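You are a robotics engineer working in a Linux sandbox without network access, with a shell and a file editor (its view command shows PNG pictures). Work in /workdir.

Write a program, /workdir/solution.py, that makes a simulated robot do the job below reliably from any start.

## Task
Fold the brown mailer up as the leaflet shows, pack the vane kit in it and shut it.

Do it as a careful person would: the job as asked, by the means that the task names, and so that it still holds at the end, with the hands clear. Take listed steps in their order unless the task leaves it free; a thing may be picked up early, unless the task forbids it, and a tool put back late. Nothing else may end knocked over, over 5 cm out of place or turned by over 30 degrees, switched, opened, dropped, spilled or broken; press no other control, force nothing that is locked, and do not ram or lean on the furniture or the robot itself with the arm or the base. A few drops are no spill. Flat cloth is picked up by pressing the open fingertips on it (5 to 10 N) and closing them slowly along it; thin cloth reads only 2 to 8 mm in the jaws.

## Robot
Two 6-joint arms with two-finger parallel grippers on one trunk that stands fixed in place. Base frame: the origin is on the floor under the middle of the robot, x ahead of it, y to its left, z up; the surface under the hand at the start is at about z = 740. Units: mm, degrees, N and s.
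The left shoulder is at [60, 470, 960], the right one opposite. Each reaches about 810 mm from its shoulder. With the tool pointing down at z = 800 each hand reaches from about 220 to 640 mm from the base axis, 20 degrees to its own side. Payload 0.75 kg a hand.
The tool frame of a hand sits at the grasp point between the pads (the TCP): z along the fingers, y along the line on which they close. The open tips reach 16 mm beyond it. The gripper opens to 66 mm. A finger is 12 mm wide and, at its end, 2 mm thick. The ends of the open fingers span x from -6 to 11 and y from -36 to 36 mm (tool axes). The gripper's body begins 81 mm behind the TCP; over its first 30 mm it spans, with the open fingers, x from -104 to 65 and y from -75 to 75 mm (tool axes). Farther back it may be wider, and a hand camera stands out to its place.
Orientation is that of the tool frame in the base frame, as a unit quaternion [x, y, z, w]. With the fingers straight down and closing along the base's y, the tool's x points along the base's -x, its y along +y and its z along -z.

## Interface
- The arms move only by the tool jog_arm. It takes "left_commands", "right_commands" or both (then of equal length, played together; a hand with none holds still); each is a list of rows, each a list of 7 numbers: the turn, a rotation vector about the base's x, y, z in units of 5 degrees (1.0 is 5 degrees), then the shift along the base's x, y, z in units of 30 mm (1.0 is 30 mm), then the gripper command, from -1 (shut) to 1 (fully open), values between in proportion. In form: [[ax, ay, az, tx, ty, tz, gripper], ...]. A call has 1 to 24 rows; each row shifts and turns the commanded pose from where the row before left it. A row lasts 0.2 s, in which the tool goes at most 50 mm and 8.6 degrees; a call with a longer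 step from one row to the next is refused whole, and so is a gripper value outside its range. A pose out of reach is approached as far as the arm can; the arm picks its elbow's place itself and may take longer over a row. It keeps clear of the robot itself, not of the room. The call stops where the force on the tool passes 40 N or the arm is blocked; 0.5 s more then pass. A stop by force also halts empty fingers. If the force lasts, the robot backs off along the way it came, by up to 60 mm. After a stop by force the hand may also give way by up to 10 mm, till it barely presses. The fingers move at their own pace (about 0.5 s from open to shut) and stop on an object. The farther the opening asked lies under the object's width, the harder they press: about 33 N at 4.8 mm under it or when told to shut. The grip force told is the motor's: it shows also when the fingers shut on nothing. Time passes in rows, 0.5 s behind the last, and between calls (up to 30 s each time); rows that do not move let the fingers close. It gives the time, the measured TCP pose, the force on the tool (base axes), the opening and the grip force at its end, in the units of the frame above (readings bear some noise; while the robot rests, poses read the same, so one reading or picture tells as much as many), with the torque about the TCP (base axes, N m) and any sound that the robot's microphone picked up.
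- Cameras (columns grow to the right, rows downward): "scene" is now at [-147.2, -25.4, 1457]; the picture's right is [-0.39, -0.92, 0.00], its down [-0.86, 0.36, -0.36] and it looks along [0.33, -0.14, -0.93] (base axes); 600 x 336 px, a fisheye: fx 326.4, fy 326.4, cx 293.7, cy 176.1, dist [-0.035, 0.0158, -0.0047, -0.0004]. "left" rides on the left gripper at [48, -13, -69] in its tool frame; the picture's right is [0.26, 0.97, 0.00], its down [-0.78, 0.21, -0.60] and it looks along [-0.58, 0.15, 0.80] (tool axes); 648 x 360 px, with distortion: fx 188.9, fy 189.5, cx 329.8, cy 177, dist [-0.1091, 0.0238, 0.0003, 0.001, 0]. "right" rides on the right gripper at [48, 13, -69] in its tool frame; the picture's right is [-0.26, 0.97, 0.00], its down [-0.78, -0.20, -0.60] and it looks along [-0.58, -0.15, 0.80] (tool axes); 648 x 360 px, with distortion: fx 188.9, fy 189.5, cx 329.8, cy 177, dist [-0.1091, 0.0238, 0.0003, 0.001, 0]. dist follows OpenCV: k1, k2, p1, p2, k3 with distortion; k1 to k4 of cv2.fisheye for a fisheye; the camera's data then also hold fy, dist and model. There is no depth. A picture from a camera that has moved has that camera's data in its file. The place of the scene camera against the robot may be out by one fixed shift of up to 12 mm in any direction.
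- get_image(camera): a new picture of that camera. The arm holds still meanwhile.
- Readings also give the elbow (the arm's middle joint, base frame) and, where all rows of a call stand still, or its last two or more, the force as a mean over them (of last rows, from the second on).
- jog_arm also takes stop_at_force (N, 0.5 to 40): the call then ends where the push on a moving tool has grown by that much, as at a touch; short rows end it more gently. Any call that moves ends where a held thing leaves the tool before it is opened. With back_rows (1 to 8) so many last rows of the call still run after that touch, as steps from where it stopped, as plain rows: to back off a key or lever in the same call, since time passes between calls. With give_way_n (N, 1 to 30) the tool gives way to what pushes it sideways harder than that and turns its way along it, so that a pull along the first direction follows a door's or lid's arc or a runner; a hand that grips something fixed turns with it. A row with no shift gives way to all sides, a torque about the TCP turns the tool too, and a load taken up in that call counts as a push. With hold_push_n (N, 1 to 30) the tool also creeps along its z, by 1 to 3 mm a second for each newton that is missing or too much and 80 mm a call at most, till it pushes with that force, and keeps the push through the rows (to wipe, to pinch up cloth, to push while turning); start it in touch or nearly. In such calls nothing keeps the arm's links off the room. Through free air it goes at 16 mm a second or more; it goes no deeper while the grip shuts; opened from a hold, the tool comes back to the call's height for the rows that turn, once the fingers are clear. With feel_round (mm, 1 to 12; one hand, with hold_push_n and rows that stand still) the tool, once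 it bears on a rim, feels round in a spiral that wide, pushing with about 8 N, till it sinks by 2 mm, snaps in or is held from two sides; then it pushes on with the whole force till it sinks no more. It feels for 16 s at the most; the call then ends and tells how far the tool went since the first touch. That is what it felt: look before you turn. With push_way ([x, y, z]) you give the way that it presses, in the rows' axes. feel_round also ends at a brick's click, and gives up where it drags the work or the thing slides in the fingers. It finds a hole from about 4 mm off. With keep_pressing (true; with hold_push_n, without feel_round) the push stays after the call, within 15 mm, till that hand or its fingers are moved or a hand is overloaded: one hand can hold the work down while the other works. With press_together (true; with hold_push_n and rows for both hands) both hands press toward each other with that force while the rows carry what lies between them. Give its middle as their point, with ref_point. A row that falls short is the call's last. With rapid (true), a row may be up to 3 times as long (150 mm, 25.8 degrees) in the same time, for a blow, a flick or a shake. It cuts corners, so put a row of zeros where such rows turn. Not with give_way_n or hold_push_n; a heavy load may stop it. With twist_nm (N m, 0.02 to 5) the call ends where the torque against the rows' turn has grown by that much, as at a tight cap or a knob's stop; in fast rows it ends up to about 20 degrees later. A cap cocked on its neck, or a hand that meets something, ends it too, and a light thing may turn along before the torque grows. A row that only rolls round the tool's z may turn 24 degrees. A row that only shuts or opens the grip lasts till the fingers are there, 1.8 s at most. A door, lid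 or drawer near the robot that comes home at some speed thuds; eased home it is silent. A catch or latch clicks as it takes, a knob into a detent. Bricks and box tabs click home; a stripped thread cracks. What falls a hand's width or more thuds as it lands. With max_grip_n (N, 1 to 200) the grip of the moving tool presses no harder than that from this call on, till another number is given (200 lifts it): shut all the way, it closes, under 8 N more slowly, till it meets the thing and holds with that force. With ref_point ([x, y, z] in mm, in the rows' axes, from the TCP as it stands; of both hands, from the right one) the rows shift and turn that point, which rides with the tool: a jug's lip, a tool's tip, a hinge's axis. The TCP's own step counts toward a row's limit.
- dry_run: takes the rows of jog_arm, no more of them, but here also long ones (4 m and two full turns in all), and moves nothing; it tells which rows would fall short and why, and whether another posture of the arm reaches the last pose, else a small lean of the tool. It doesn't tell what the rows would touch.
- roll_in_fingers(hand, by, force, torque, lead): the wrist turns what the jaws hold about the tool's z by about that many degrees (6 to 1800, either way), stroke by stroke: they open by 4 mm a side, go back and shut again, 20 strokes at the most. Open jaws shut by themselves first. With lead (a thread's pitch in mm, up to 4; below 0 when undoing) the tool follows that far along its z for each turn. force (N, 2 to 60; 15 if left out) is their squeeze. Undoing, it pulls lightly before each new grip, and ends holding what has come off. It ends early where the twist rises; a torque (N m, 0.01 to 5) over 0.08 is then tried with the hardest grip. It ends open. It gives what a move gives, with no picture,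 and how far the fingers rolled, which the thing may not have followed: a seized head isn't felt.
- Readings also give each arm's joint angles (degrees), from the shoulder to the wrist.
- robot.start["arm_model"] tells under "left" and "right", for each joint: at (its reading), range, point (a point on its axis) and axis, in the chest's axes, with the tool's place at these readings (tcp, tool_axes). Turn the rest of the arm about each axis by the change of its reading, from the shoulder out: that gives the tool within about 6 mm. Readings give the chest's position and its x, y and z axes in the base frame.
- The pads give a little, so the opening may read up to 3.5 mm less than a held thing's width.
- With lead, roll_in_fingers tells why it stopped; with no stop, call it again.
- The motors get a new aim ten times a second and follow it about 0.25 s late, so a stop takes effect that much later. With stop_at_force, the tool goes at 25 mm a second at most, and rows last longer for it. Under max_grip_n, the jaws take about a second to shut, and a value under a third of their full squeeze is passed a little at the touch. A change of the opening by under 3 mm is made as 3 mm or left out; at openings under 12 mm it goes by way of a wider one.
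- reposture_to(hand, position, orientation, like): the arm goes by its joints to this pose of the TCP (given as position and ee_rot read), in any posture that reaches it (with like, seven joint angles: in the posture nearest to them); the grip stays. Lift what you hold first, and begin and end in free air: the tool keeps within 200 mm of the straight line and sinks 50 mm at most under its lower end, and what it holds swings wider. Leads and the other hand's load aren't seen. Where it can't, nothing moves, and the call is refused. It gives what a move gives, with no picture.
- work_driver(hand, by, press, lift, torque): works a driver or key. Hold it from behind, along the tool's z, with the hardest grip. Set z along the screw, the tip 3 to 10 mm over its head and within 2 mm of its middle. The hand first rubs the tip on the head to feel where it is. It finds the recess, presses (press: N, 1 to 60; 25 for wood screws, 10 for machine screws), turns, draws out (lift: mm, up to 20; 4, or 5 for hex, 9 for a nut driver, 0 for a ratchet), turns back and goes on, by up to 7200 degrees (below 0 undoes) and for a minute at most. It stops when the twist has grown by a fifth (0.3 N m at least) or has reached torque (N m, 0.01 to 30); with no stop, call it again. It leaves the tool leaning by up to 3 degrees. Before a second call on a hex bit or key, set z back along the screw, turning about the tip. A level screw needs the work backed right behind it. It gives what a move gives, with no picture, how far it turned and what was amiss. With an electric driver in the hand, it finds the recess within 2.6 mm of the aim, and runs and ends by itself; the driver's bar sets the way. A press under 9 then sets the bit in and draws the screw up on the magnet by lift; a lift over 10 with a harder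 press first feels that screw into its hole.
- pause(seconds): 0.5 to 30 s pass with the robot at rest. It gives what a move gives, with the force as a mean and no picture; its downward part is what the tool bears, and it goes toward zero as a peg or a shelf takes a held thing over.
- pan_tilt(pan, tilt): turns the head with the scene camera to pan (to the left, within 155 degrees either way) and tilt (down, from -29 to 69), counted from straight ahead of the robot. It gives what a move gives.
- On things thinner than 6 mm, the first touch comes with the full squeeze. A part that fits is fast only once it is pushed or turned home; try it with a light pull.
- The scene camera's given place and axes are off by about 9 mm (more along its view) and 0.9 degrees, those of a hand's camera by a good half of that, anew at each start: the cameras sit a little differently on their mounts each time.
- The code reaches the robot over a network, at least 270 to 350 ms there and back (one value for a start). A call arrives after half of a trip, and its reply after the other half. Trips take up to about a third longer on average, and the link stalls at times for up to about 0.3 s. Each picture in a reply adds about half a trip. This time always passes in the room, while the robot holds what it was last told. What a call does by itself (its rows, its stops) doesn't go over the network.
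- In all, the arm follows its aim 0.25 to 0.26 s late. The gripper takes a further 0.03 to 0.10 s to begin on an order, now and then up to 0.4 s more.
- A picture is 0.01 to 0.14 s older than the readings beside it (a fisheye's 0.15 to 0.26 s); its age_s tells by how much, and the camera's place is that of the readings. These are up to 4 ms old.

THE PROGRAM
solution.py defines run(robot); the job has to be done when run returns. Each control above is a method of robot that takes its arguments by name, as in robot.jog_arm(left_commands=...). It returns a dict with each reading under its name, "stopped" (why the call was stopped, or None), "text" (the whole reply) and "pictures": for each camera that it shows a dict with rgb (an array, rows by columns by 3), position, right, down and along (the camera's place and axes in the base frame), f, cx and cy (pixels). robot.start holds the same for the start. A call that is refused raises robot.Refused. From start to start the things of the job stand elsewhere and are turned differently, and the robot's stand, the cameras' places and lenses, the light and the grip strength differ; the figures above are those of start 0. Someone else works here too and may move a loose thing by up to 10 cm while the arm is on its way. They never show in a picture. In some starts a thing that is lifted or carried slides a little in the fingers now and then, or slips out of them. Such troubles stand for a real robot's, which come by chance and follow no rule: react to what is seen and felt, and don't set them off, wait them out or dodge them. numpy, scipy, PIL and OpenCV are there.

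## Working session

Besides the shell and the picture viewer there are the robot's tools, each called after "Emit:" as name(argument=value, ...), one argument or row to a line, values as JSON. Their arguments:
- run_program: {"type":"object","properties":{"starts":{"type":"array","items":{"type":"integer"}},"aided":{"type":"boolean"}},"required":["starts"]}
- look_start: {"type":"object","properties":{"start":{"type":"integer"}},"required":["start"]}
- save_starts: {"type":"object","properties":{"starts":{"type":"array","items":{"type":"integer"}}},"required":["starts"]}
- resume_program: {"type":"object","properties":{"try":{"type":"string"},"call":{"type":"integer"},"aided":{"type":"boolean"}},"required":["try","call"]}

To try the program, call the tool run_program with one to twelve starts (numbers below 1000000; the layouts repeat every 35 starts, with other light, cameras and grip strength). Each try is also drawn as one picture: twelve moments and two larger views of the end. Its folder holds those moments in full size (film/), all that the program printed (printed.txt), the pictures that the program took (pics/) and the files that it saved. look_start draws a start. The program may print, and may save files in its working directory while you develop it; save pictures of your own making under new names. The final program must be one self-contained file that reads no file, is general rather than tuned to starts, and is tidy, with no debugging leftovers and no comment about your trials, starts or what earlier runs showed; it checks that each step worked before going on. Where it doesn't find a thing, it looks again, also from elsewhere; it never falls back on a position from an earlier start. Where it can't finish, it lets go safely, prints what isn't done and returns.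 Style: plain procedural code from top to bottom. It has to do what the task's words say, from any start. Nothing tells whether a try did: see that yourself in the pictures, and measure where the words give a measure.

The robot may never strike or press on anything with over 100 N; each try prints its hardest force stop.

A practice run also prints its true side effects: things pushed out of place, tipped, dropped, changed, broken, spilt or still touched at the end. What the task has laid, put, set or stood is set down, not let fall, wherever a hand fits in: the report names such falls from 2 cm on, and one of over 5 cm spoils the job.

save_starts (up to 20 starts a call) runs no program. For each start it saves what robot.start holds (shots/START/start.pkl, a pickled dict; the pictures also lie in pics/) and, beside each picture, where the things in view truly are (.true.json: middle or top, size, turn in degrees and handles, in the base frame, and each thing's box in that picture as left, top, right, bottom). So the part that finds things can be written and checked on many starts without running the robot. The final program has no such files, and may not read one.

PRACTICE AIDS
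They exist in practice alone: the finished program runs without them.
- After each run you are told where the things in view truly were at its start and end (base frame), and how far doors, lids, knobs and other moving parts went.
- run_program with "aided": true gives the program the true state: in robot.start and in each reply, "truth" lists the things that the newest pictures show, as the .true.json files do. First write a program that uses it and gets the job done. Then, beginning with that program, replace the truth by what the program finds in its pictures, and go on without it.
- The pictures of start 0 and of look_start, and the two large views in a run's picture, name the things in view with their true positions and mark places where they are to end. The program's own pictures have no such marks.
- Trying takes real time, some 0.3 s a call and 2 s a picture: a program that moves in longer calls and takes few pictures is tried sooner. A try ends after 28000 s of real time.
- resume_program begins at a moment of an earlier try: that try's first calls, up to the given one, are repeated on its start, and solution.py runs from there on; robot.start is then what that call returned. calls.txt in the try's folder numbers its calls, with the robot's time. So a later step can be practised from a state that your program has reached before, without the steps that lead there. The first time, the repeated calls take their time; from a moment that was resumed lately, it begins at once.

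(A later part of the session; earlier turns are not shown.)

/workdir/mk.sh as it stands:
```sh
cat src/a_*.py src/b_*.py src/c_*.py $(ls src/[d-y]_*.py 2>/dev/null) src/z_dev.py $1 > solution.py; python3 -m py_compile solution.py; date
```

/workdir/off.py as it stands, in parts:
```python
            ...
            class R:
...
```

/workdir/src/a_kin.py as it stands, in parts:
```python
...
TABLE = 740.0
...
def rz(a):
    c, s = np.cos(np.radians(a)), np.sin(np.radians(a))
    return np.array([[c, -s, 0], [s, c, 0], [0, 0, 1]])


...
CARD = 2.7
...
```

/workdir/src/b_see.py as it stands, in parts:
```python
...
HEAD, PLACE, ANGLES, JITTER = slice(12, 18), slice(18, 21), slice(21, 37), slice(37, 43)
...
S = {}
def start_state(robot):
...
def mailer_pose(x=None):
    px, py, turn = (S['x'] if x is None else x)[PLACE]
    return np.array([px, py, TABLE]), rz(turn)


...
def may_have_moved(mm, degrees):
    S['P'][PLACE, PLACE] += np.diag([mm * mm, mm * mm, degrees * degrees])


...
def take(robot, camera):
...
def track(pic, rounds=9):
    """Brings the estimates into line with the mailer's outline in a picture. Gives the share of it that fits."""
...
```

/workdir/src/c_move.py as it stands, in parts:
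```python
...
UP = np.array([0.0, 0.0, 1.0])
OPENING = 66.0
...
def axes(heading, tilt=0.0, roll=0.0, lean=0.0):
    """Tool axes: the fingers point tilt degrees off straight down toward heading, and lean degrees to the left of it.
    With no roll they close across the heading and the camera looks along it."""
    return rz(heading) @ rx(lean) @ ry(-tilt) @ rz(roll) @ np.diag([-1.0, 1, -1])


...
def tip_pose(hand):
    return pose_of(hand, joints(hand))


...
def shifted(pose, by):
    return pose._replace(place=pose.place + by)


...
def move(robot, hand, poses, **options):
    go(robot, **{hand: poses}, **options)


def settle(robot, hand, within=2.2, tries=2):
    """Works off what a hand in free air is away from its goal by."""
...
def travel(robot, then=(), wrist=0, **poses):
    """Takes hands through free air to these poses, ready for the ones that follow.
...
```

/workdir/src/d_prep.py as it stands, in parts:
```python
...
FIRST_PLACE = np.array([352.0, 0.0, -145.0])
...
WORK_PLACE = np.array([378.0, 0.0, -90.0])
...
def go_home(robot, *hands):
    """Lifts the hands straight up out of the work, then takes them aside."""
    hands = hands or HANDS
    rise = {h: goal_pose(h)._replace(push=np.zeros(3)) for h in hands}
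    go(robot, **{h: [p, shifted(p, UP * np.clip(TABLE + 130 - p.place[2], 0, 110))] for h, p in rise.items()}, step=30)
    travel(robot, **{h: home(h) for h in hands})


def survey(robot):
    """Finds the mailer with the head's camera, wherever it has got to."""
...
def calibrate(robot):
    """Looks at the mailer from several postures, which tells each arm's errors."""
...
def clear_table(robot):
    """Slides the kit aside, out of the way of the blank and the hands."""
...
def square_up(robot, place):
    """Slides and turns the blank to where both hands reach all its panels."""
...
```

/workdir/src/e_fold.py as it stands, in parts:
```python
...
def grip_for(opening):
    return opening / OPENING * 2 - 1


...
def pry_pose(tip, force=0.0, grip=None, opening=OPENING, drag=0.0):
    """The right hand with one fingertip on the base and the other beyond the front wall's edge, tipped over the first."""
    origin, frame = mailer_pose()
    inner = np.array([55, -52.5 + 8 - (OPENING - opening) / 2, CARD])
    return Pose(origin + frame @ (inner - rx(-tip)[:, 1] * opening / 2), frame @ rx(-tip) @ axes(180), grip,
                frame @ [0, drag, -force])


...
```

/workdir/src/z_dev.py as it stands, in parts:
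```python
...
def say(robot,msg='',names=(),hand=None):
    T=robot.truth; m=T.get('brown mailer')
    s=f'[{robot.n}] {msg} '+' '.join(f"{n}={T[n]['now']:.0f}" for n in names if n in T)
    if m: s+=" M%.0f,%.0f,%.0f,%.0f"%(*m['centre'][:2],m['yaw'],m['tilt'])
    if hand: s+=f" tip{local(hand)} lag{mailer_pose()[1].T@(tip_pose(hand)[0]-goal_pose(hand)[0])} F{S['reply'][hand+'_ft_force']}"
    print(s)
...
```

```bash
cd /workdir && cut -c1-170 runs/053_start9/printed.txt | head -64
```

```text
0.9139344262295082 [ 351.7   -3.2 -144.2] 0.0017872939892917248
0.9519650655021834 [ 352.7   -3.9 -144. ] -0.0010967711299343943
[139] level -2.5 [739.9 742.8]  M352,-3,-143,0 tip[ 55.1 -77.3   1.5] lag[0.1 0.2 0.2] F[-1.2, -3.1, 29.7]
[140] shut 58.4 10.9  M350,-1,-144,0 tip[ 55.3 -79.9   1.4] lag[ 0.3 -2.5  0.2] F[-2.5, -3.4, 23.4]
[141] drag 58.4 10.6  M350,-1,-144,0 tip[ 55.5 -79.7   1.4] lag[ 0.5 -2.2  0. ] F[-6.2, 10.9, 28.9]
[142] up 51.8 0.2 front=0 back=-0 M355,-6,-143,0 tip[ 55.2 -76.3  10. ] lag[ 0.2  6.7 -1. ] F[-3.1, 6.5, 19.3]
[143] shut 0.0 51.8 front=0 back=-0 M355,-6,-143,0 tip[-61.2 -90.5   9.5] lag[-1.2  1.  -0.6] F[-3.1, 1.7, 2.7]
[146] off 0.0 front=0 back=-0 M358,-10,-142,0 tip[-61.2 -89.9   9.4] lag[-1.2  1.7 -0.7] F[-1.1, 1.1, 1.1]
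0.9170305676855895 [ 356.7   -5.4 -142.6] 2.1945667974815533
0.9567099567099567 [ 356.5   -6.3 -142.6] 1.2785143093148639
[157] level -2.5 [740.4 743.2]  M356,-6,-142,0 tip[ 55.5 -76.8   1.7] lag[0.5 0.7 0.5] F[-0.6, -5.4, 24.6]
[158] shut 57.0 11.8  M354,-5,-143,0 tip[ 55.6 -79.9   1.8] lag[ 0.6 -2.4  0.5] F[-0.9, -3.5, 24.0]
[159] drag 57.0 11.8  M354,-5,-143,0 tip[ 55.9 -79.6   1.9] lag[ 0.9 -2.2  0.6] F[-8.0, 1.0, 21.7]
[160] up 52.1 0.1 front=0 back=-0 M361,-13,-142,0 tip[ 55.1 -76.3  10.4] lag[ 0.1  9.4 -0.5] F[-2.6, 6.3, 17.1]
[161] shut 0.0 51.8 front=0 back=-0 M361,-13,-142,0 tip[-61.  -92.5   8.6] lag[-1.  -1.  -1.6] F[-2.9, 1.2, 2.7]
[164] off 0.0 front=0 back=0 M364,-17,-142,0 tip[-60.8 -91.5   8.4] lag[-0.8 -0.  -1.8] F[-1.1, 2.0, 2.5]
0.9367088607594937 [ 361.9  -16.  -142.2] 1.5204698041270746
0.9567099567099567 [ 362.8  -15.9 -142.3] 1.3105479036779772
[176] level -2.4 [740.7 743.3]  M364,-16,-142,0 tip[ 56.1 -76.7   2. ] lag[1.1 0.8 0.6] F[-0.9, -2.3, 22.2]
[177] shut 60.5 11.4  M362,-15,-143,0 tip[ 56.1 -76.9   1.9] lag[1.1 0.5 0.6] F[-0.7, -3.0, 25.5]
[178] drag 60.5 12.0  M362,-15,-143,0 tip[ 56.2 -76.8   1.9] lag[1.2 0.7 0.5] F[-7.3, 3.7, 23.5]
[179] up 56.7 11.5 front=19 back=0 M368,-21,-142,0 tip[ 55.5 -76.3  10.9] lag[ 0.5  8.  -0.1] F[-4.7, 3.7, 14.4]
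[180] shut 10.5 53.9 front=19 back=0 M373,-26,-143,0 tip[-62.1 -87.7  16.6] lag[-2.1  3.8  6.4] F[-5.3, 7.8, 9.7]
[183] off 10.1 front=18 back=0 M375,-27,-142,0 tip[-61.5 -86.3  16.5] lag[-1.5  5.2  6.3] F[-3.9, 3.8, 8.1]
[184] shut 5.9 front=33 back=3 M379,-34,-142,3 tip[-61.1 -73.9  34.5] lag[-1.1 -2.6 -2.2] F[-1.9, 1.5, 2.6]
0.9163179916317992
[188] carried [ 332.5  -12.1 -114. ] front=43 back=3 M342,-16,-114,3 tip[-57.9 -74.   42.4] lag[0.5 3.9 5.7] F[3.1, -2.0, -1.9]
[191] held front=49 back=2 M340,-14,-113,2 tip[53.9 69.7  7.1] lag[-1.1 -0.3  2.4] F[-3.5, -4.4, 16.0]
[193] up front=50 back=70 M374,-27,-114,70 tip[-62.5  53.7 142.3] lag[-2.5 -1.3  0.8] F[-2.5, 4.0, 7.3]
[199] down front=55 back=35 M342,-16,-113,0 tip[-59.1 -69.1  41.2] lag[0.9 2.2 4.5] F[0.5, 1.2, 9.6]
0.855072463768116
[201] carried [383.3  -1.  -89.7] 33.39984430767772 front=56 back=34 M386,-2,-89,1 tip[-58.2 -74.8  43.4] lag[3.3 1.4 6.8] F[-0.4, 1.9, 1.5]
[202] upright 2.4 front=85 back=34 M389,-2,-88,0 tip[-56.9 -51.3  49.4] lag[3.1 1.2 8.1] F[-3.7, 2.7, 17.3]
[203] 2.4 front=120 back=34 M389,-1,-88,0 tip[-58.6 -24.5  43.2] lag[1.4 4.  0.2] F[0.4, -2.3, 16.2]
[204] 3.1 17.3 front=130 back=34 M386,1,-88,0 tip[-61.2 -21.1  37.8] lag[-1.2  3.7 -2.9] F[0.7, -1.5, 15.0]
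[205] 3.8 17.5 front=136 back=34 M386,1,-88,0 tip[-61.5 -18.   34.9] lag[-1.5  3.2 -3.3] F[1.6, -2.2, 15.9]
[206] 4.5 16.9 front=138 back=34 M386,1,-88,0 tip[-61.5 -16.6  33. ] lag[-1.5  1.3 -2.3] F[1.4, -2.7, 17.6]
[207] insist [ -0.9   1.6 -12.2] 4.5 front=139 back=34 M386,1,-88,0 tip[-61.5 -16.5  32.7] lag[-1.5  1.4 -2.6] F[1.7, -2.3, 15.7]
[208] insist [-2.   3.3 -9.9] 4.5 front=139 back=34 M385,2,-88,0 tip[-61.7 -16.5  32.6] lag[-1.7  1.5 -2.8] F[1.0, -3.2, 14.5]
[209] held front=140 back=34 M384,3,-88,0 tip[-62.6 -16.8  31.8] lag[-2.6  1.1 -3.5] F[2.2, -2.8, 15.3]
[210] back front=79 back=34 M384,-2,-89,2 tip[-59.9 -59.2  50.7] lag[0.1 1.3 1.9] F[2.8, -2.0, -2.5]
[211] open front=79 back=34 M385,-1,-89,0 tip[-59.9 -59.7  51.2] lag[0.1 0.7 2.4] F[2.5, -2.5, -3.8]
[219] [384.1  -0.7 -89.1] 79 34 0 front=79 back=34 lid=-0 M385,-1,-89,0
0.9017857142857143
[223] round back=34 right back ear=0 right wing=0 lid=-0 M385,-1,-89,0 tip[76.8 86.9 20.2] lag[ 0.8 -0.1 -1.5] F[-3.5, -2.3, 2.7]
[224] shut 7.0 back=34 right back ear=0 right wing=8 lid=5 M388,2,-89,0 tip[74.3 87.1 22.3] lag[-1.7  0.2  0.6] F[0.0, -2.3, 6.4]
[226] upright 2.1 back=89 right back ear=-1 right wing=1 lid=1 M385,1,-89,0 tip[75.6 54.4 37.8] lag[-0.4  1.9 -3.6] F[6.3, 4.4, 6.2]
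[227] 2.1 back=122 right back ear=-0 right wing=1 lid=1 M384,1,-88,0 tip[75.8 33.8 31.8] lag[-0.2 -0.5 -1.1] F[-2.4, -3.4, 16.9]
[228] 3.1 17.0 back=128 right back ear=1 right wing=1 lid=1 M385,1,-88,0 tip[75.7 30.9 29.4] lag[-0.3  2.  -0.1] F[1.7, 1.3, 17.9]
[229] 3.8 18.1 back=132 right back ear=0 right wing=-3 lid=-1 M384,1,-88,0 tip[75.5 28.4 27.2] lag[-0.5  4.7  2. ] F[5.5, 3.2, 18.9]
[230] 5.2 18.2 back=136 right back ear=-2 right wing=-6 lid=-2 M384,1,-88,0 tip[76.  26.6 25.4] lag[-0.   7.4  5. ] F[5.7, 1.3, 22.3]
[231] insist [  5.    6.2 -20.5] 5.2 back=136 right back ear=-2 right wing=-6 lid=-2 M384,1,-88,0 tip[75.8 26.6 25.3] lag[-0.2  7.3  4.9] F[2.4, -3.8, 25.0]
[232] insist [  7.2   8.9 -18.8] 5.6 back=136 right back ear=-2 right wing=-6 lid=-3 M384,1,-88,0 tip[75.7 26.8 25.4] lag[-0.3  7.5  4.9] F[-2.5, -7.1, 23.0]
[233] held back=137 right back ear=-3 right wing=-6 lid=-3 M384,2,-88,0 tip[74.4 26.7 24.7] lag[-1.6  7.5  4.2] F[0.6, -5.3, 23.2]
[234] back back=87 right back ear=1 right wing=-1 lid=-1 M386,2,-89,1 tip[74.9 53.8 38. ] lag[-1.1  0.2  0.3] F[-3.7, -1.6, 1.3]
[235] open back=80 right back ear=0 right wing=-1 lid=-1 M386,2,-89,0 tip[74.8 53.8 37.7] lag[-1.2  0.2 -0.1] F[-3.3, -2.0, 2.3]
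[243] [387.8   2.9 -88.6] 79 80 -1 front=79 back=79 lid=-1 M387,3,-88,0
0.8638132295719845 [388.8   3.2 -88.5] 78.89523317034838
[248] hold 1.8 front=90 M386,4,-87,0 tip[-35.  -53.9  29.8] lag[ 1.  -1.4  0.5] F[-1.4, 0.3, 9.9]
0.903755868544601 [389.6   6.6 -88.1] 79.35007642631827 0.5940710234631664
[252] 38.5 back=100 right back ear=22 M386,4,-88,1 tip[103.7  63.7  28.4] lag[15.8 17.2 -1.6] F[6.9, -9.9, 1.4]
[253] 23.4 back=101 right back ear=23 M386,4,-88,2 tip[83.  63.1 31.6] lag[15.4 18.1  1.6] F[4.7, -12.4, 3.1]
[254] 0.0 back=100 right back ear=22 M388,7,-85,0 tip[71.2 61.9 28.2] lag[11.8 11.5 -1.8] F[-0.9, -12.0, 3.3]
[255] pinched 0.0 back=100 right back ear=22 M389,7,-85,0 tip[70.9 62.2 28.2] lag[11.5 11.8 -1.8] F[0.5, -13.1, 4.1]
```

```bash
cd /workdir && cat > e18.py <<'E'
def main(robot):
    start_state(robot); S['x'][PLACE]=WORK_PLACE
    go_home(robot); survey(robot); calibrate(robot); go_home(robot)
    clear_table(robot); square_up(robot,FIRST_PLACE); calibrate(robot); go_home(robot); survey(robot)
    say(robot,f"ready {S['x'][PLACE]}")
    rng=np.random.default_rng(int(abs(robot.start['left_position'][0])*10))
    combos=[(G,d,dr) for G in (5,7.5,10) for d in (-0.6,0,0.6) for dr in (0,4)]; rng.shuffle(combos)
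    out=[]
    for G,deeper,drag in combos:
        if np.abs(S['x'][PLACE]-FIRST_PLACE).max()>18:
            go_home(robot); square_up(robot,FIRST_PLACE)
        travel(robot, then=[pry_pose(0), pry_pose(30)], right=shifted(pry_pose(0, grip=1.0), 50 * UP))
        may_have_moved(4, 2); track(take(robot,'right')); f0=robot.truth['front']['now']
        move(robot,'right',[shifted(pry_pose(-7), 15 * UP)]); settle(robot,'right')
        lowest = []
        for tip, rise in ((-7, 5.3), (3, 0)):
            touch = shifted(pry_pose(tip), rise * UP)
            move(robot, 'right', [shifted(touch, 3 * UP), touch, touch._replace(push=-5 * UP)], step=5)
            now = tip_pose('right'); lowest.append(now.place[2] - abs(now.axes[2, 1]) * OPENING / 2)
        level = -2.1 - deeper - np.degrees((lowest[1] - lowest[0] - CARD) / OPENING)
        move(robot, 'right', [pry_pose(level, 5), pry_pose(level, 15)], step=3)
        def rel():
            m=robot.truth['brown mailer']; p=tip_pose('right'); R=rz(m['yaw']); w=S['reply']['right_gripper_width']
            t=R.T@(p.place-[*m['centre'][:2],TABLE]); a=R.T@p.axes[:,1]; a*=np.sign(a[1])
            return f"{w:.1f}/{robot.truth['front']['now']:.1f}/{np.degrees(-a[2]):.1f}"
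        s=f"G{G} d{deeper} dr{drag} f0={f0} lv{level:.1f} {rel()} T{mailer_pose()[1][:,0]@S['reply']['right_torque']:.2f} F{S['reply']['right_ft_force'][2]:.0f}"
        move(robot, 'right', [pry_pose(level, 15, grip_for(53))], rest=1, max_grip_n=G); s+=' | '+rel()+f" g{S['reply']['right_gripper_force']}"
        for tips in ([level+0.3],[level+1.5,level+3],[level+5,level+7]):
            move(robot, 'right', [pry_pose(t, 15, opening=61, drag=drag) for t in tips], step=6); s+=' | '+rel()
        print(s)
        move(robot,'right',[pry_pose(level+4,3,1.0,64),shifted(pry_pose(0),10*UP)],rest=1,max_grip_n=200)
        if robot.truth['front']['now']>0.6:
            p=shifted(pry_pose(0),mailer_pose()[1]@[0,10,0])
            move(robot,'right',[shifted(p,10*UP),p,p._replace(push=-10*UP)],step=8); S['reply']=robot.pause(seconds=6); move(robot,'right',[shifted(p,15*UP)])
E
sh mk.sh e18.py
```

```text
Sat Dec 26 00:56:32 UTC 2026
```

Emit:
run_program(
  starts=[3,12,20],
  aided=true,
)

```text
start 3: the program ran to its end; ended at 804 s after 377 calls; force stops 0; side effects: none; picture: runs/054_start3/film.png
truly, at the start (base frame, mm): brown mailer middle [278.0, -43.0, 741.0], turned 29.0 degrees; vane kit middle [269.0, -213.0, 753.0], turned -155.0 degrees; brown mailer inside top [276.0, -40.0, 743.0], turned 29.0 degrees; brown mailer back wall middle [240.0, 26.0, 741.0], turned to -0.0 degrees (shut 90.0, open 0.0); brown mailer right back ear middle [334.0, 77.0, 741.0], turned to 0.0 degrees (shut 90.0, open 0.0); brown mailer right outer wall middle [379.0, 13.0, 741.0], turned to -0.0 degrees (shut 90.0, open 0.0); brown mailer right wall top middle [405.0, 27.0, 741.0], turned to 0.0 degrees (shut 90.0, open 0.0); brown mailer front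 wall middle [317.0, -112.0, 741.0], turned to 0.0 degrees (shut 90.0, open 0.0); brown mailer lid middle [202.0, 93.0, 741.0], turned to -0.0 degrees (shut 90.0, open 0.0); brown mailer right lid wing middle [285.0, 141.0, 741.0], turned to 0.0 degrees (shut 90.0, open 0.0); brown mailer right front ear middle [410.0, -59.0, 741.0], turned to -0.0 degrees (shut 90.0, open 0.0); brown mailer right inner wall middle [430.0, 42.0, 741.0], turned to 0.0 degrees (shut 90.0, open 0.0); brown mailer left outer wall middle [178.0, -100.0, 741.0], turned to -0.0 degrees (shut 90.0, open 0.0); brown mailer left front ear middle [222.0, -164.0, 741.0], turned to -0.0 degrees (shut 90.0, open 0.0); brown mailer tuck flap middle [166.0, 157.0, 741.0], turned to -0.0 degrees (shut 90.0, open 0.0)
truly, at the end (base frame, mm): brown mailer middle [360.0, 6.0, 741.0], turned -140.0 degrees; vane kit middle [469.0, -327.0, 753.0], turned 174.0 degrees; brown mailer inside top [363.0, 3.0, 743.0], turned -140.0 degrees; brown mailer front wall middle [310.0, 66.0, 742.0], turned to 0.2 degrees (shut 90.0, open 0.0); brown mailer right front ear middle [228.0, -4.0, 742.0], turned to 0.4 degrees (shut 90.0, open 0.0); brown mailer right outer wall middle [272.0, -68.0, 742.0], turned to 0.2 degrees (shut 90.0, open 0.0); brown mailer right wall top middle [249.0, -87.0, 742.0], turned to -0.0 degrees (shut 90.0, open 0.0); brown mailer right inner wall middle [226.0, -106.0, 742.0], turned to 0.0 degrees (shut 90.0, open 0.0); brown mailer left front ear middle [393.0, 134.0, 742.0], turned to 0.5 degrees (shut 90.0, open 0.0); brown mailer right back ear middle [327.0, -123.0, 742.0], turned to 0.3 degrees (shut 90.0, open 0.0); brown mailer back wall middle [411.0, -55.0, 742.0],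 turned to 0.0 degrees (shut 90.0, open 0.0); brown mailer left outer wall middle [448.0, 79.0, 742.0], turned to 0.3 degrees (shut 90.0, open 0.0); brown mailer left wall top middle [471.0, 98.0, 742.0], turned to -0.1 degrees (shut 90.0, open 0.0); brown mailer left back ear middle [492.0, 15.0, 742.0], turned to 0.6 degrees (shut 90.0, open 0.0); brown mailer right lid wing middle [387.0, -177.0, 742.0], turned to 0.3 degrees (shut 90.0, open 0.0); brown mailer lid middle [460.0, -115.0, 742.0], turned to -0.0 degrees (shut 90.0, open 0.0)
truly, parts that move: brown mailer back wall turns from 90 (shut) to 0 (open) degrees: -0 at the start, -0.1 to 0.1 on the way, 0 at the end; brown mailer right back ear turns from 90 (shut) to 0 (open) degrees: 0 at the start, 0 to 0.5 on the way, 0.3 at the end; brown mailer right outer wall turns from 90 (shut) to 0 (open) degrees: -0 at the start, -0.1 to 0.5 on the way, 0.2 at the end; brown mailer right wall top turns from 90 (shut) to 0 (open) degrees: 0 at the start, -0.3 to 0 on the way, -0 at the end; brown mailer front wall turns from 90 (shut) to 0 (open) degrees: 0 at the start, 0 to 8.8 on the way, 0.2 at the end; brown mailer lid turns from 90 (shut) to 0 (open) degrees: -0 at the start, -0 to 0.1 on the way, -0 at the end; brown mailer right lid wing turns from 90 (shut) to 0 (open) degrees: 0 at the start, 0 to 0.4 on the way, 0.3 at the end; brown mailer right front ear turns from 90 (shut) to 0 (open) degrees: -0 at the start, -0 to 0.4 on the way, 0.4 at the end
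-72,0
[88] off [ 60.1 -14.5 -47.7]  M292,14,-97,0
[96] off [ 23.8  13.6 -12.8]  M326,-15,-132,0
[105] off [12.3  9.3 -5.3]  M339,-10,-140,0
[116] off [ 8.2  6.4 -3.9]  M342,-7,-141,0
[125] off [ 0.3  3.  -0.6]  M350,-3,-144,0
[151] ready [ 354.6   -3.  -144.3]  M350,-3,-144,0
G10 d0.6 dr0 f0=0.3 lv-3.0 65.3/0.3/-3.2 T-0.59 F25 | 55.8/0.2/-2.9 g7.7 | 55.8/0.4/-2.7 | 55.8/3.0/-0.2 | 55.4/7.1/3.5
G7.5 d-0.6 dr4 f0=0.2 lv-1.4 66.0/0.2/-1.9 T0.75 F21 | 63.9/0.0/-2.3 g8.8 | 63.6/0.8/-1.7 | 62.9/3.3/0.5 | 62.9/7.8/4.2
G5 d0.6 dr4 f0=0.3 lv-2.8 65.6/0.3/-2.9 T-0.54 F25 | 61.2/0.3/-2.9 g4.4 | 61.2/0.4/-2.9 | 60.9/2.8/-0.6 | 60.5/7.7/3.7
G10 d-0.6 dr0 f0=0.1 lv-1.5 66.0/0.1/-1.8 T0.77 F23 | 63.2/0.0/-2.3 g8.5 | 63.2/0.4/-2.0 | 63.2/3.7/0.7 | 62.9/8.8/5.0
G10 d0.6 dr4 f0=0.2 lv-2.8 65.3/0.2/-3.1 T-0.64 F24 | 61.9/0.1/-3.2 g8.4 | 61.9/0.2/-3.0 | 61.2/2.9/-0.7 | 61.2/7.4/3.1
G7.5 d0 dr0 f0=0.4 lv-2.4 66.0/0.4/-3.0 T0.26 F26 | 62.2/0.5/-3.0 g8.4 | 62.2/0.9/-2.7 | 61.9/4.2/0.2 | 61.9/8.2/3.5
G5 d-0.6 dr4 f0=0.2 lv-1.6 66.0/0.2/-2.2 T0.72 F22 | 63.6/0.0/-2.6 g5.2 | 63.6/0.5/-2.2 | 63.2/3.4/0.3 | 63.2/8.3/4.4
G10 d0 dr0 f0=0.3 lv-2.4 66.0/0.3/-3.2 T0.29 F23 | 61.5/0.3/-3.2 g9.3 | 61.5/0.6/-2.9 | 61.5/4.0/0.1 | 61.2/8.5/3.9
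G5 d-0.6 dr0 f0=0.2 lv-1.6 66.0/0.3/-2.3 T0.78 F22 | 62.6/0.2/-2.5 g6.4 | 62.6/1.0/-1.9 | 62.2/4.0/0.7 | 62.2/8.4/4.4
[257] off [-16.8  -1.6  -1.6]  M366,4,-143,0
[268] off [-0.9 -0.  -3.2]  M350,1,-142,0
G5 d0 dr0 f0=-0.0 lv-2.5 66.0/0.1/-3.1 T0.64 F24 | 64.6/0.1/-3.2 g6.1 | 64.6/0.4/-3.0 | 64.6/3.5/-0.4 | 64.3/8.6/3.7
G5 d0.6 dr0 f0=-0.0 lv-2.9 66.0/0.1/-3.1 T0.39 F26 | 62.9/0.1/-3.2 g6.5 | 62.9/0.2/-3.1 | 62.9/3.3/-0.6 | 62.6/8.3/3.5
G7.5 d0.6 dr0 f0=0.3 lv-2.9 66.0/0.3/-3.2 T-0.07 F24 | 61.9/0.3/-3.4 g8.1 | 61.9/0.6/-3.1 | 61.9/3.5/-0.6 | 61.5/7.9/3.3
G7.5 d0 dr4 f0=0.2 lv-2.5 66.0/0.2/-2.9 T0.75 F23 | 60.9/0.2/-3.4 g8.5 | 60.9/0.7/-2.9 | 60.2/3.5/-0.5 | 60.2/7.9/3.3
G7.5 d-0.6 dr0 f0=0.2 lv-1.7 66.0/0.2/-2.3 T0.71 F24 | 61.9/0.2/-2.5 g5.5 | 61.9/0.6/-2.3 | 61.9/3.4/0.2 | 61.5/8.2/4.2
G10 d-0.6 dr4 f0=0.1 lv-2.0 65.6/0.2/-2.4 T0.73 F22 | 61.9/0.2/-2.6 g9.0 | 61.5/0.5/-2.2 | 61.5/3.1/-0.1 | 61.5/7.6/3.8
G5 d0 dr4 f0=0.3 lv-2.5 66.0/0.3/-3.0 T0.76 F22 | 61.9/0.3/-3.3 g5.0 | 61.9/0.5/-3.2 | 61.9/3.6/-0.5 | 61.5/8.4/3.6
G7.5 d0.6 dr4 f0=0.3 lv-3.0 66.0/0.3/-3.3 T-0.06 F22 | 61.2/0.2/-3.5 g5.8 | 61.2/0.2/-3.4 | 60.9/3.3/-0.7 | 60.5/8.0/3.2
G10 d0 dr4 f0=0.2 lv-2.4 66.0/0.2/-2.9 T0.76 F26 | 61.5/0.2/-3.2 g8.2 | 61.5/0.4/-3.0 | 61.5/3.6/-0.4 | 61.2/7.9/3.3

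start 12: the program ran to its end; ended at 87 s after 47 calls; force stops 0; side effects: vk box right side is still touched; vk box left inner is still touched; picture: runs/054_start12/film.png
truly, at the start (base frame, mm): brown mailer middle [386.0, 85.0, 741.0], turned -106.0 degrees; vane kit middle [492.0, -220.0, 753.0], turned -145.0 degrees; brown mailer inside top [390.0, 84.0, 743.0], turned -106.0 degrees; brown mailer right inner wall middle [338.0, -82.0, 741.0], turned to 0.0 degrees (shut 90.0, open 0.0); brown mailer front wall middle [311.0, 107.0, 741.0], turned to 0.0 degrees (shut 90.0, open 0.0); brown mailer right wall top middle [346.0, -54.0, 741.0], turned to 0.0 degrees (shut 90.0, open 0.0); brown mailer left front ear middle [342.0, 210.0, 741.0], turned to -0.0 degrees (shut 90.0, open 0.0); brown mailer right back ear middle [431.0, -40.0, 741.0], turned to 0.0 degrees (shut 90.0, open 0.0); brown mailer right front ear middle [282.0, 3.0, 741.0], turned to -0.0 degrees (shut 90.0, open 0.0); brown mailer right outer wall middle [354.0, -26.0, 741.0], turned to -0.0 degrees (shut 90.0, open 0.0); brown mailer left outer wall middle [418.0, 195.0, 741.0], turned to -0.0 degrees (shut 90.0, open 0.0); brown mailer back wall middle [462.0, 63.0, 741.0], turned to -0.0 degrees (shut 90.0, open 0.0); brown mailer left wall top middle [427.0, 224.0, 741.0], turned to 0.0 degrees (shut 90.0, open 0.0); brown mailer right lid wing middle [510.0, -51.0, 741.0], turned to 0.0 degrees (shut 90.0, open 0.0); brown mailer left back ear middle [491.0, 167.0, 741.0], turned to 0.0 degrees (shut 90.0, open 0.0); brown mailer left inner wall middle [435.0, 252.0, 741.0], turned to 0.0 degrees (shut 90.0, open 0.0)
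truly, at the end (base frame, mm): brown mailer middle [354.0, 9.0, 742.0], turned -140.0 degrees; vane kit middle [467.0, -324.0, 753.0], turned -155.0 degrees; brown mailer inside top [357.0, 6.0, 743.0], turned -140.0 degrees; brown mailer right outer wall middle [266.0, -65.0, 741.0], turned to -0.1 degrees (shut 90.0, open 0.0); brown mailer left inner wall middle [488.0, 121.0, 741.0], turned to 0.4 degrees (shut 90.0, open 0.0); brown mailer right wall top middle [243.0, -84.0, 741.0], turned to 0.6 degrees (shut 90.0, open 0.0); brown mailer left outer wall middle [442.0, 83.0, 742.0], turned to -0.0 degrees (shut 90.0, open 0.0); brown mailer right inner wall middle [221.0, -103.0, 742.0], turned to -0.0 degrees (shut 90.0, open 0.0); brown mailer right front ear middle [222.0, -1.0, 742.0], turned to 0.1 degrees (shut 90.0, open 0.0); brown mailer right back ear middle [322.0, -119.0, 742.0], turned to 0.1 degrees (shut 90.0, open 0.0); brown mailer left back ear middle [487.0, 19.0, 742.0], turned to 0.0 degrees (shut 90.0, open 0.0); brown mailer left front ear middle [387.0, 138.0, 742.0], turned to 0.0 degrees (shut 90.0, open 0.0); brown mailer front wall middle [304.0, 69.0, 742.0], turned to 0.2 degrees (shut 90.0, open 0.0); brown mailer back wall middle [405.0, -51.0, 742.0], turned to -0.0 degrees (shut 90.0, open 0.0); brown mailer left lid wing middle [529.0, -49.0, 742.0], turned to 0.0 degrees (shut 90.0, open 0.0); brown mailer right lid wing middle [382.0, -173.0, 742.0], turned to 0.1 degrees (shut 90.0, open 0.0)
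truly, parts that move: brown mailer right inner wall turns from 90 (shut) to 0 (open) degrees: 0 at the start, 0 to 0 on the way, -0 at the end; brown mailer front wall turns from 90 (shut) to 0 (open) degrees: 0 at the start, 0 to 0.2 on the way, 0.2 at the end; brown mailer right wall top turns from 90 (shut) to 0 (open) degrees: 0 at the start, 0 to 0.6 on the way, 0.6 at the end; brown mailer left front ear turns from 90 (shut) to 0 (open) degrees: -0 at the start, -0 to -0 on the way, 0 at the end; brown mailer right back ear turns from 90 (shut) to 0 (open) degrees: 0 at the start, 0 to 0.1 on the way, 0.1 at the end; brown mailer right front ear turns from 90 (shut) to 0 (open) degrees: -0 at the start, -0 to 0.1 on the way, 0.1 at the end; brown mailer right outer wall turns from 90 (shut) to 0 (open) degrees: -0 at the start, -0.1 to -0 on the way, -0.1 at the end; brown mailer left outer wall turns from 90 (shut) to 0 (open) degrees: -0 at the start, -0 to -0 on the way, -0 at the end
[43] off [-43.3 -79.8 -37.8]  M386,85,-106,0
TROUBLE right hand out of reach, approached as far as the arm can: row 16 (row 16: the arm would meet the robot's body; short by 4.0 mm and 0.0 degrees)

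start 20: the program ran to its end; ended at 568 s after 297 calls; force stops 0; side effects: none; picture: runs/054_start20/film.png
truly, at the start (base frame, mm): brown mailer middle [398.0, 128.0, 741.0], turned -135.0 degrees; vane kit middle [356.0, -82.0, 753.0], turned -130.0 degrees; brown mailer inside top [401.0, 125.0, 743.0], turned -135.0 degrees; brown mailer front wall middle [343.0, 184.0, 741.0], turned to 0.0 degrees (shut 90.0, open 0.0); brown mailer left front ear middle [420.0, 259.0, 741.0], turned to -0.0 degrees (shut 90.0, open 0.0); brown mailer left outer wall middle [480.0, 209.0, 741.0], turned to -0.0 degrees (shut 90.0, open 0.0); brown mailer left wall top middle [501.0, 230.0, 741.0], turned to 0.0 degrees (shut 90.0, open 0.0); brown mailer right front ear middle [267.0, 108.0, 741.0], turned to -0.0 degrees (shut 90.0, open 0.0); brown mailer left inner wall middle [522.0, 251.0, 741.0], turned to 0.0 degrees (shut 90.0, open 0.0); brown mailer right back ear middle [376.0, -3.0, 741.0], turned to 0.0 degrees (shut 90.0, open 0.0); brown mailer right lid wing middle [440.0, -51.0, 741.0], turned to 0.0 degrees (shut 90.0, open 0.0); brown mailer back wall middle [454.0, 72.0, 741.0], turned to -0.0 degrees (shut 90.0, open 0.0); brown mailer right outer wall middle [316.0, 47.0, 741.0], turned to -0.0 degrees (shut 90.0, open 0.0); brown mailer right inner wall middle [274.0, 6.0, 741.0], turned to 0.0 degrees (shut 90.0, open 0.0); brown mailer left back ear middle [529.0, 149.0, 741.0], turned to 0.0 degrees (shut 90.0, open 0.0); brown mailer right wall top middle [295.0, 26.0, 741.0], turned to 0.0 degrees (shut 90.0, open 0.0)
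truly, at the end (base frame, mm): brown mailer middle [363.0, 0.0, 742.0], turned -141.0 degrees; vane kit middle [472.0, -341.0, 753.0], turned -164.0 degrees; brown mailer inside top [366.0, -3.0, 743.0], turned -141.0 degrees; brown mailer right front ear middle [231.0, -7.0, 742.0], turned to 0.4 degrees (shut 90.0, open 0.0); brown mailer front wall middle [314.0, 61.0, 742.0], turned to 0.3 degrees (shut 90.0, open 0.0); brown mailer right outer wall middle [273.0, -72.0, 742.0], turned to 0.2 degrees (shut 90.0, open 0.0); brown mailer right wall top middle [250.0, -91.0, 742.0], turned to -0.0 degrees (shut 90.0, open 0.0); brown mailer right inner wall middle [227.0, -109.0, 742.0], turned to -0.0 degrees (shut 90.0, open 0.0); brown mailer left front ear middle [399.0, 128.0, 742.0], turned to 0.0 degrees (shut 90.0, open 0.0); brown mailer right back ear middle [328.0, -128.0, 742.0], turned to 0.3 degrees (shut 90.0, open 0.0); brown mailer back wall middle [413.0, -62.0, 742.0], turned to -0.0 degrees (shut 90.0, open 0.0); brown mailer left outer wall middle [453.0, 72.0, 742.0], turned to 0.1 degrees (shut 90.0, open 0.0); brown mailer left wall top middle [476.0, 90.0, 742.0], turned to -0.1 degrees (shut 90.0, open 0.0); brown mailer left back ear middle [496.0, 6.0, 742.0], turned to 0.0 degrees (shut 90.0, open 0.0); brown mailer right lid wing middle [387.0, -183.0, 742.0], turned to 0.2 degrees (shut 90.0, open 0.0); brown mailer lid middle [461.0, -122.0, 742.0], turned to -0.0 degrees (shut 90.0, open 0.0)
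truly, parts that move: brown mailer front wall turns from 90 (shut) to 0 (open) degrees: 0 at the start, 0 to 8.7 on the way, 0.3 at the end; brown mailer left front ear turns from 90 (shut) to 0 (open) degrees: -0 at the start, -0 to -0 on the way, 0 at the end; brown mailer left outer wall turns from 90 (shut) to 0 (open) degrees: -0 at the start, -0.1 to 0.4 on the way, 0.1 at the end; brown mailer left wall top turns from 90 (shut) to 0 (open) degrees: 0 at the start, -0.3 to 0 on the way, -0.1 at the end; brown mailer right front ear turns from 90 (shut) to 0 (open) degrees: -0 at the start, -0 to 0.4 on the way, 0.4 at the end; brown mailer left inner wall turns from 90 (shut) to 0 (open) degrees: 0 at the start, 0 to 0.3 on the way, 0.1 at the end; brown mailer right back ear turns from 90 (shut) to 0 (open) degrees: 0 at the start, 0 to 0.3 on the way, 0.3 at the end; brown mailer right lid wing turns from 90 (shut) to 0 (open) degrees: 0 at the start, 0 to 0.3 on the way, 0.2 at the end
[45] off [ -43.7 -134.   -10.1]  M398,128,-135,0
[54] off [-25.9 -74.5 -15.1]  M381,74,-130,0
[62] off [-4.2 -4.8 -1.6]  M358,0,-144,0
[88] ready [ 357.     6.1 -143.6]  M358,0,-144,0
G10 d0.6 dr4 f0=0.3 lv-3.1 64.8/0.3/-3.3 T-0.69 F23 | 53.0/0.2/-2.8 g0.9 | 52.8/0.2/-2.6 | 51.4/0.2/-0.7 | 51.0/0.3/3.3
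G7.5 d0 dr4 f0=0.3 lv-2.3 65.1/0.3/-2.4 T-0.62 F24 | 59.4/0.3/-2.5 g6.5 | 59.2/0.4/-2.4 | 59.2/3.3/0.2 | 59.0/7.8/4.2
G5 d-0.6 dr4 f0=0.2 lv-1.9 65.9/0.2/-2.2 T-0.36 F22 | 63.5/0.2/-2.2 g3.5 | 61.6/0.6/-1.9 | 61.1/3.4/0.5 | 61.0/8.1/4.5
G10 d0.6 dr0 f0=0.4 lv-3.2 64.8/0.4/-3.3 T-0.80 F26 | 53.9/0.4/-2.8 g1.7 | 53.8/0.4/-2.7 | 52.5/0.3/-0.2 | 52.2/0.3/3.6
G7.5 d0 dr0 f0=0.3 lv-2.3 65.3/0.3/-2.5 T-0.76 F24 | 60.2/0.3/-2.5 g6.7 | 60.0/0.5/-2.4 | 59.8/3.3/0.2 | 59.8/8.1/4.2
G7.5 d-0.6 dr0 f0=0.0 lv-1.6 65.9/0.1/-2.0 T0.63 F23 | 62.1/0.1/-2.3 g5.8 | 62.1/0.9/-1.6 | 61.8/4.1/1.1 | 61.6/8.5/4.7
G7.5 d0.6 dr0 f0=0.1 lv-2.6 65.0/0.1/-2.7 T-0.83 F22 | 59.5/0.0/-2.6 g6.7 | 59.4/0.4/-2.3 | 59.4/3.3/0.3 | 59.2/7.7/4.2
G7.5 d0.6 dr4 f0=0.2 lv-2.9 65.4/0.2/-2.7 T-0.77 F23 | 58.1/0.2/-2.7 g6.5 | 57.9/0.2/-2.6 | 57.0/2.5/-0.4 | 56.8/6.5/3.2
G10 d0 dr0 f0=0.4 lv-2.3 65.9/0.4/-2.5 T-0.45 F24 | 60.5/0.4/-2.7 g8.4 | 60.5/0.5/-2.5 | 60.3/4.1/0.7 | 60.2/8.0/3.9
G10 d-0.6 dr4 f0=0.0 lv-1.8 65.9/0.1/-2.3 T0.68 F22 | 63.2/0.0/-2.4 g8.2 | 63.0/0.5/-2.2 | 63.0/3.6/0.5 | 62.9/8.5/4.5
G5 d0 dr4 f0=0.1 lv-2.3 65.3/0.1/-2.5 T-0.74 F24 | 60.0/0.1/-2.7 g3.0 | 59.8/0.3/-2.4 | 59.8/3.3/0.1 | 59.5/7.8/4.1
G5 d0 dr0 f0=0.2 lv-2.4 65.3/0.2/-2.6 T-0.69 F21 | 59.8/0.2/-2.7 g3.6 | 59.8/0.2/-2.6 | 59.7/3.4/0.3 | 59.5/7.6/4.1
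G10 d-0.6 dr0 f0=0.2 lv-1.8 65.9/0.2/-2.4 T0.36 F27 | 61.8/0.2/-2.4 g7.8 | 61.8/0.8/-2.0 | 61.6/4.0/0.7 | 61.4/8.7/4.5
G5 d-0.6 dr0 f0=0.0 lv-1.9 65.9/0.1/-2.5 T0.03 F23 | 62.2/0.2/-2.5 g4.1 | 60.5/0.7/-1.9 | 60.3/3.9/0.8 | 60.2/8.3/4.7
G5 d0.6 dr4 f0=0.2 lv-2.7 65.0/0.2/-2.9 T-0.76 F25 | 57.8/0.2/-2.8 g6.4 | 57.6/0.2/-2.7 | 57.0/2.6/-0.5 | 56.8/7.2/3.8
G10 d0 dr4 f0=0.4 lv-2.4 65.0/0.4/-2.7 T-0.66 F24 | 60.2/0.4/-2.7 g8.1 | 59.5/0.6/-2.3 | 59.0/3.1/-0.2 | 59.0/7.5/3.7
G7.5 d-0.6 dr4 f0=0.2 lv-2.0 65.9/0.2/-2.4 T-0.18 F27 | 61.6/0.1/-2.6 g6.0 | 61.6/0.3/-2.5 | 61.4/3.5/0.2 | 61.3/8.0/4.0
G5 d0.6 dr0 f0=0.2 lv-3.0 65.1/0.2/-3.0 T-0.83 F27 | 57.3/0.2/-2.8 g4.2 | 55.4/0.2/-2.9 | 54.9/3.0/-0.2 | 54.7/7.0/3.6
```

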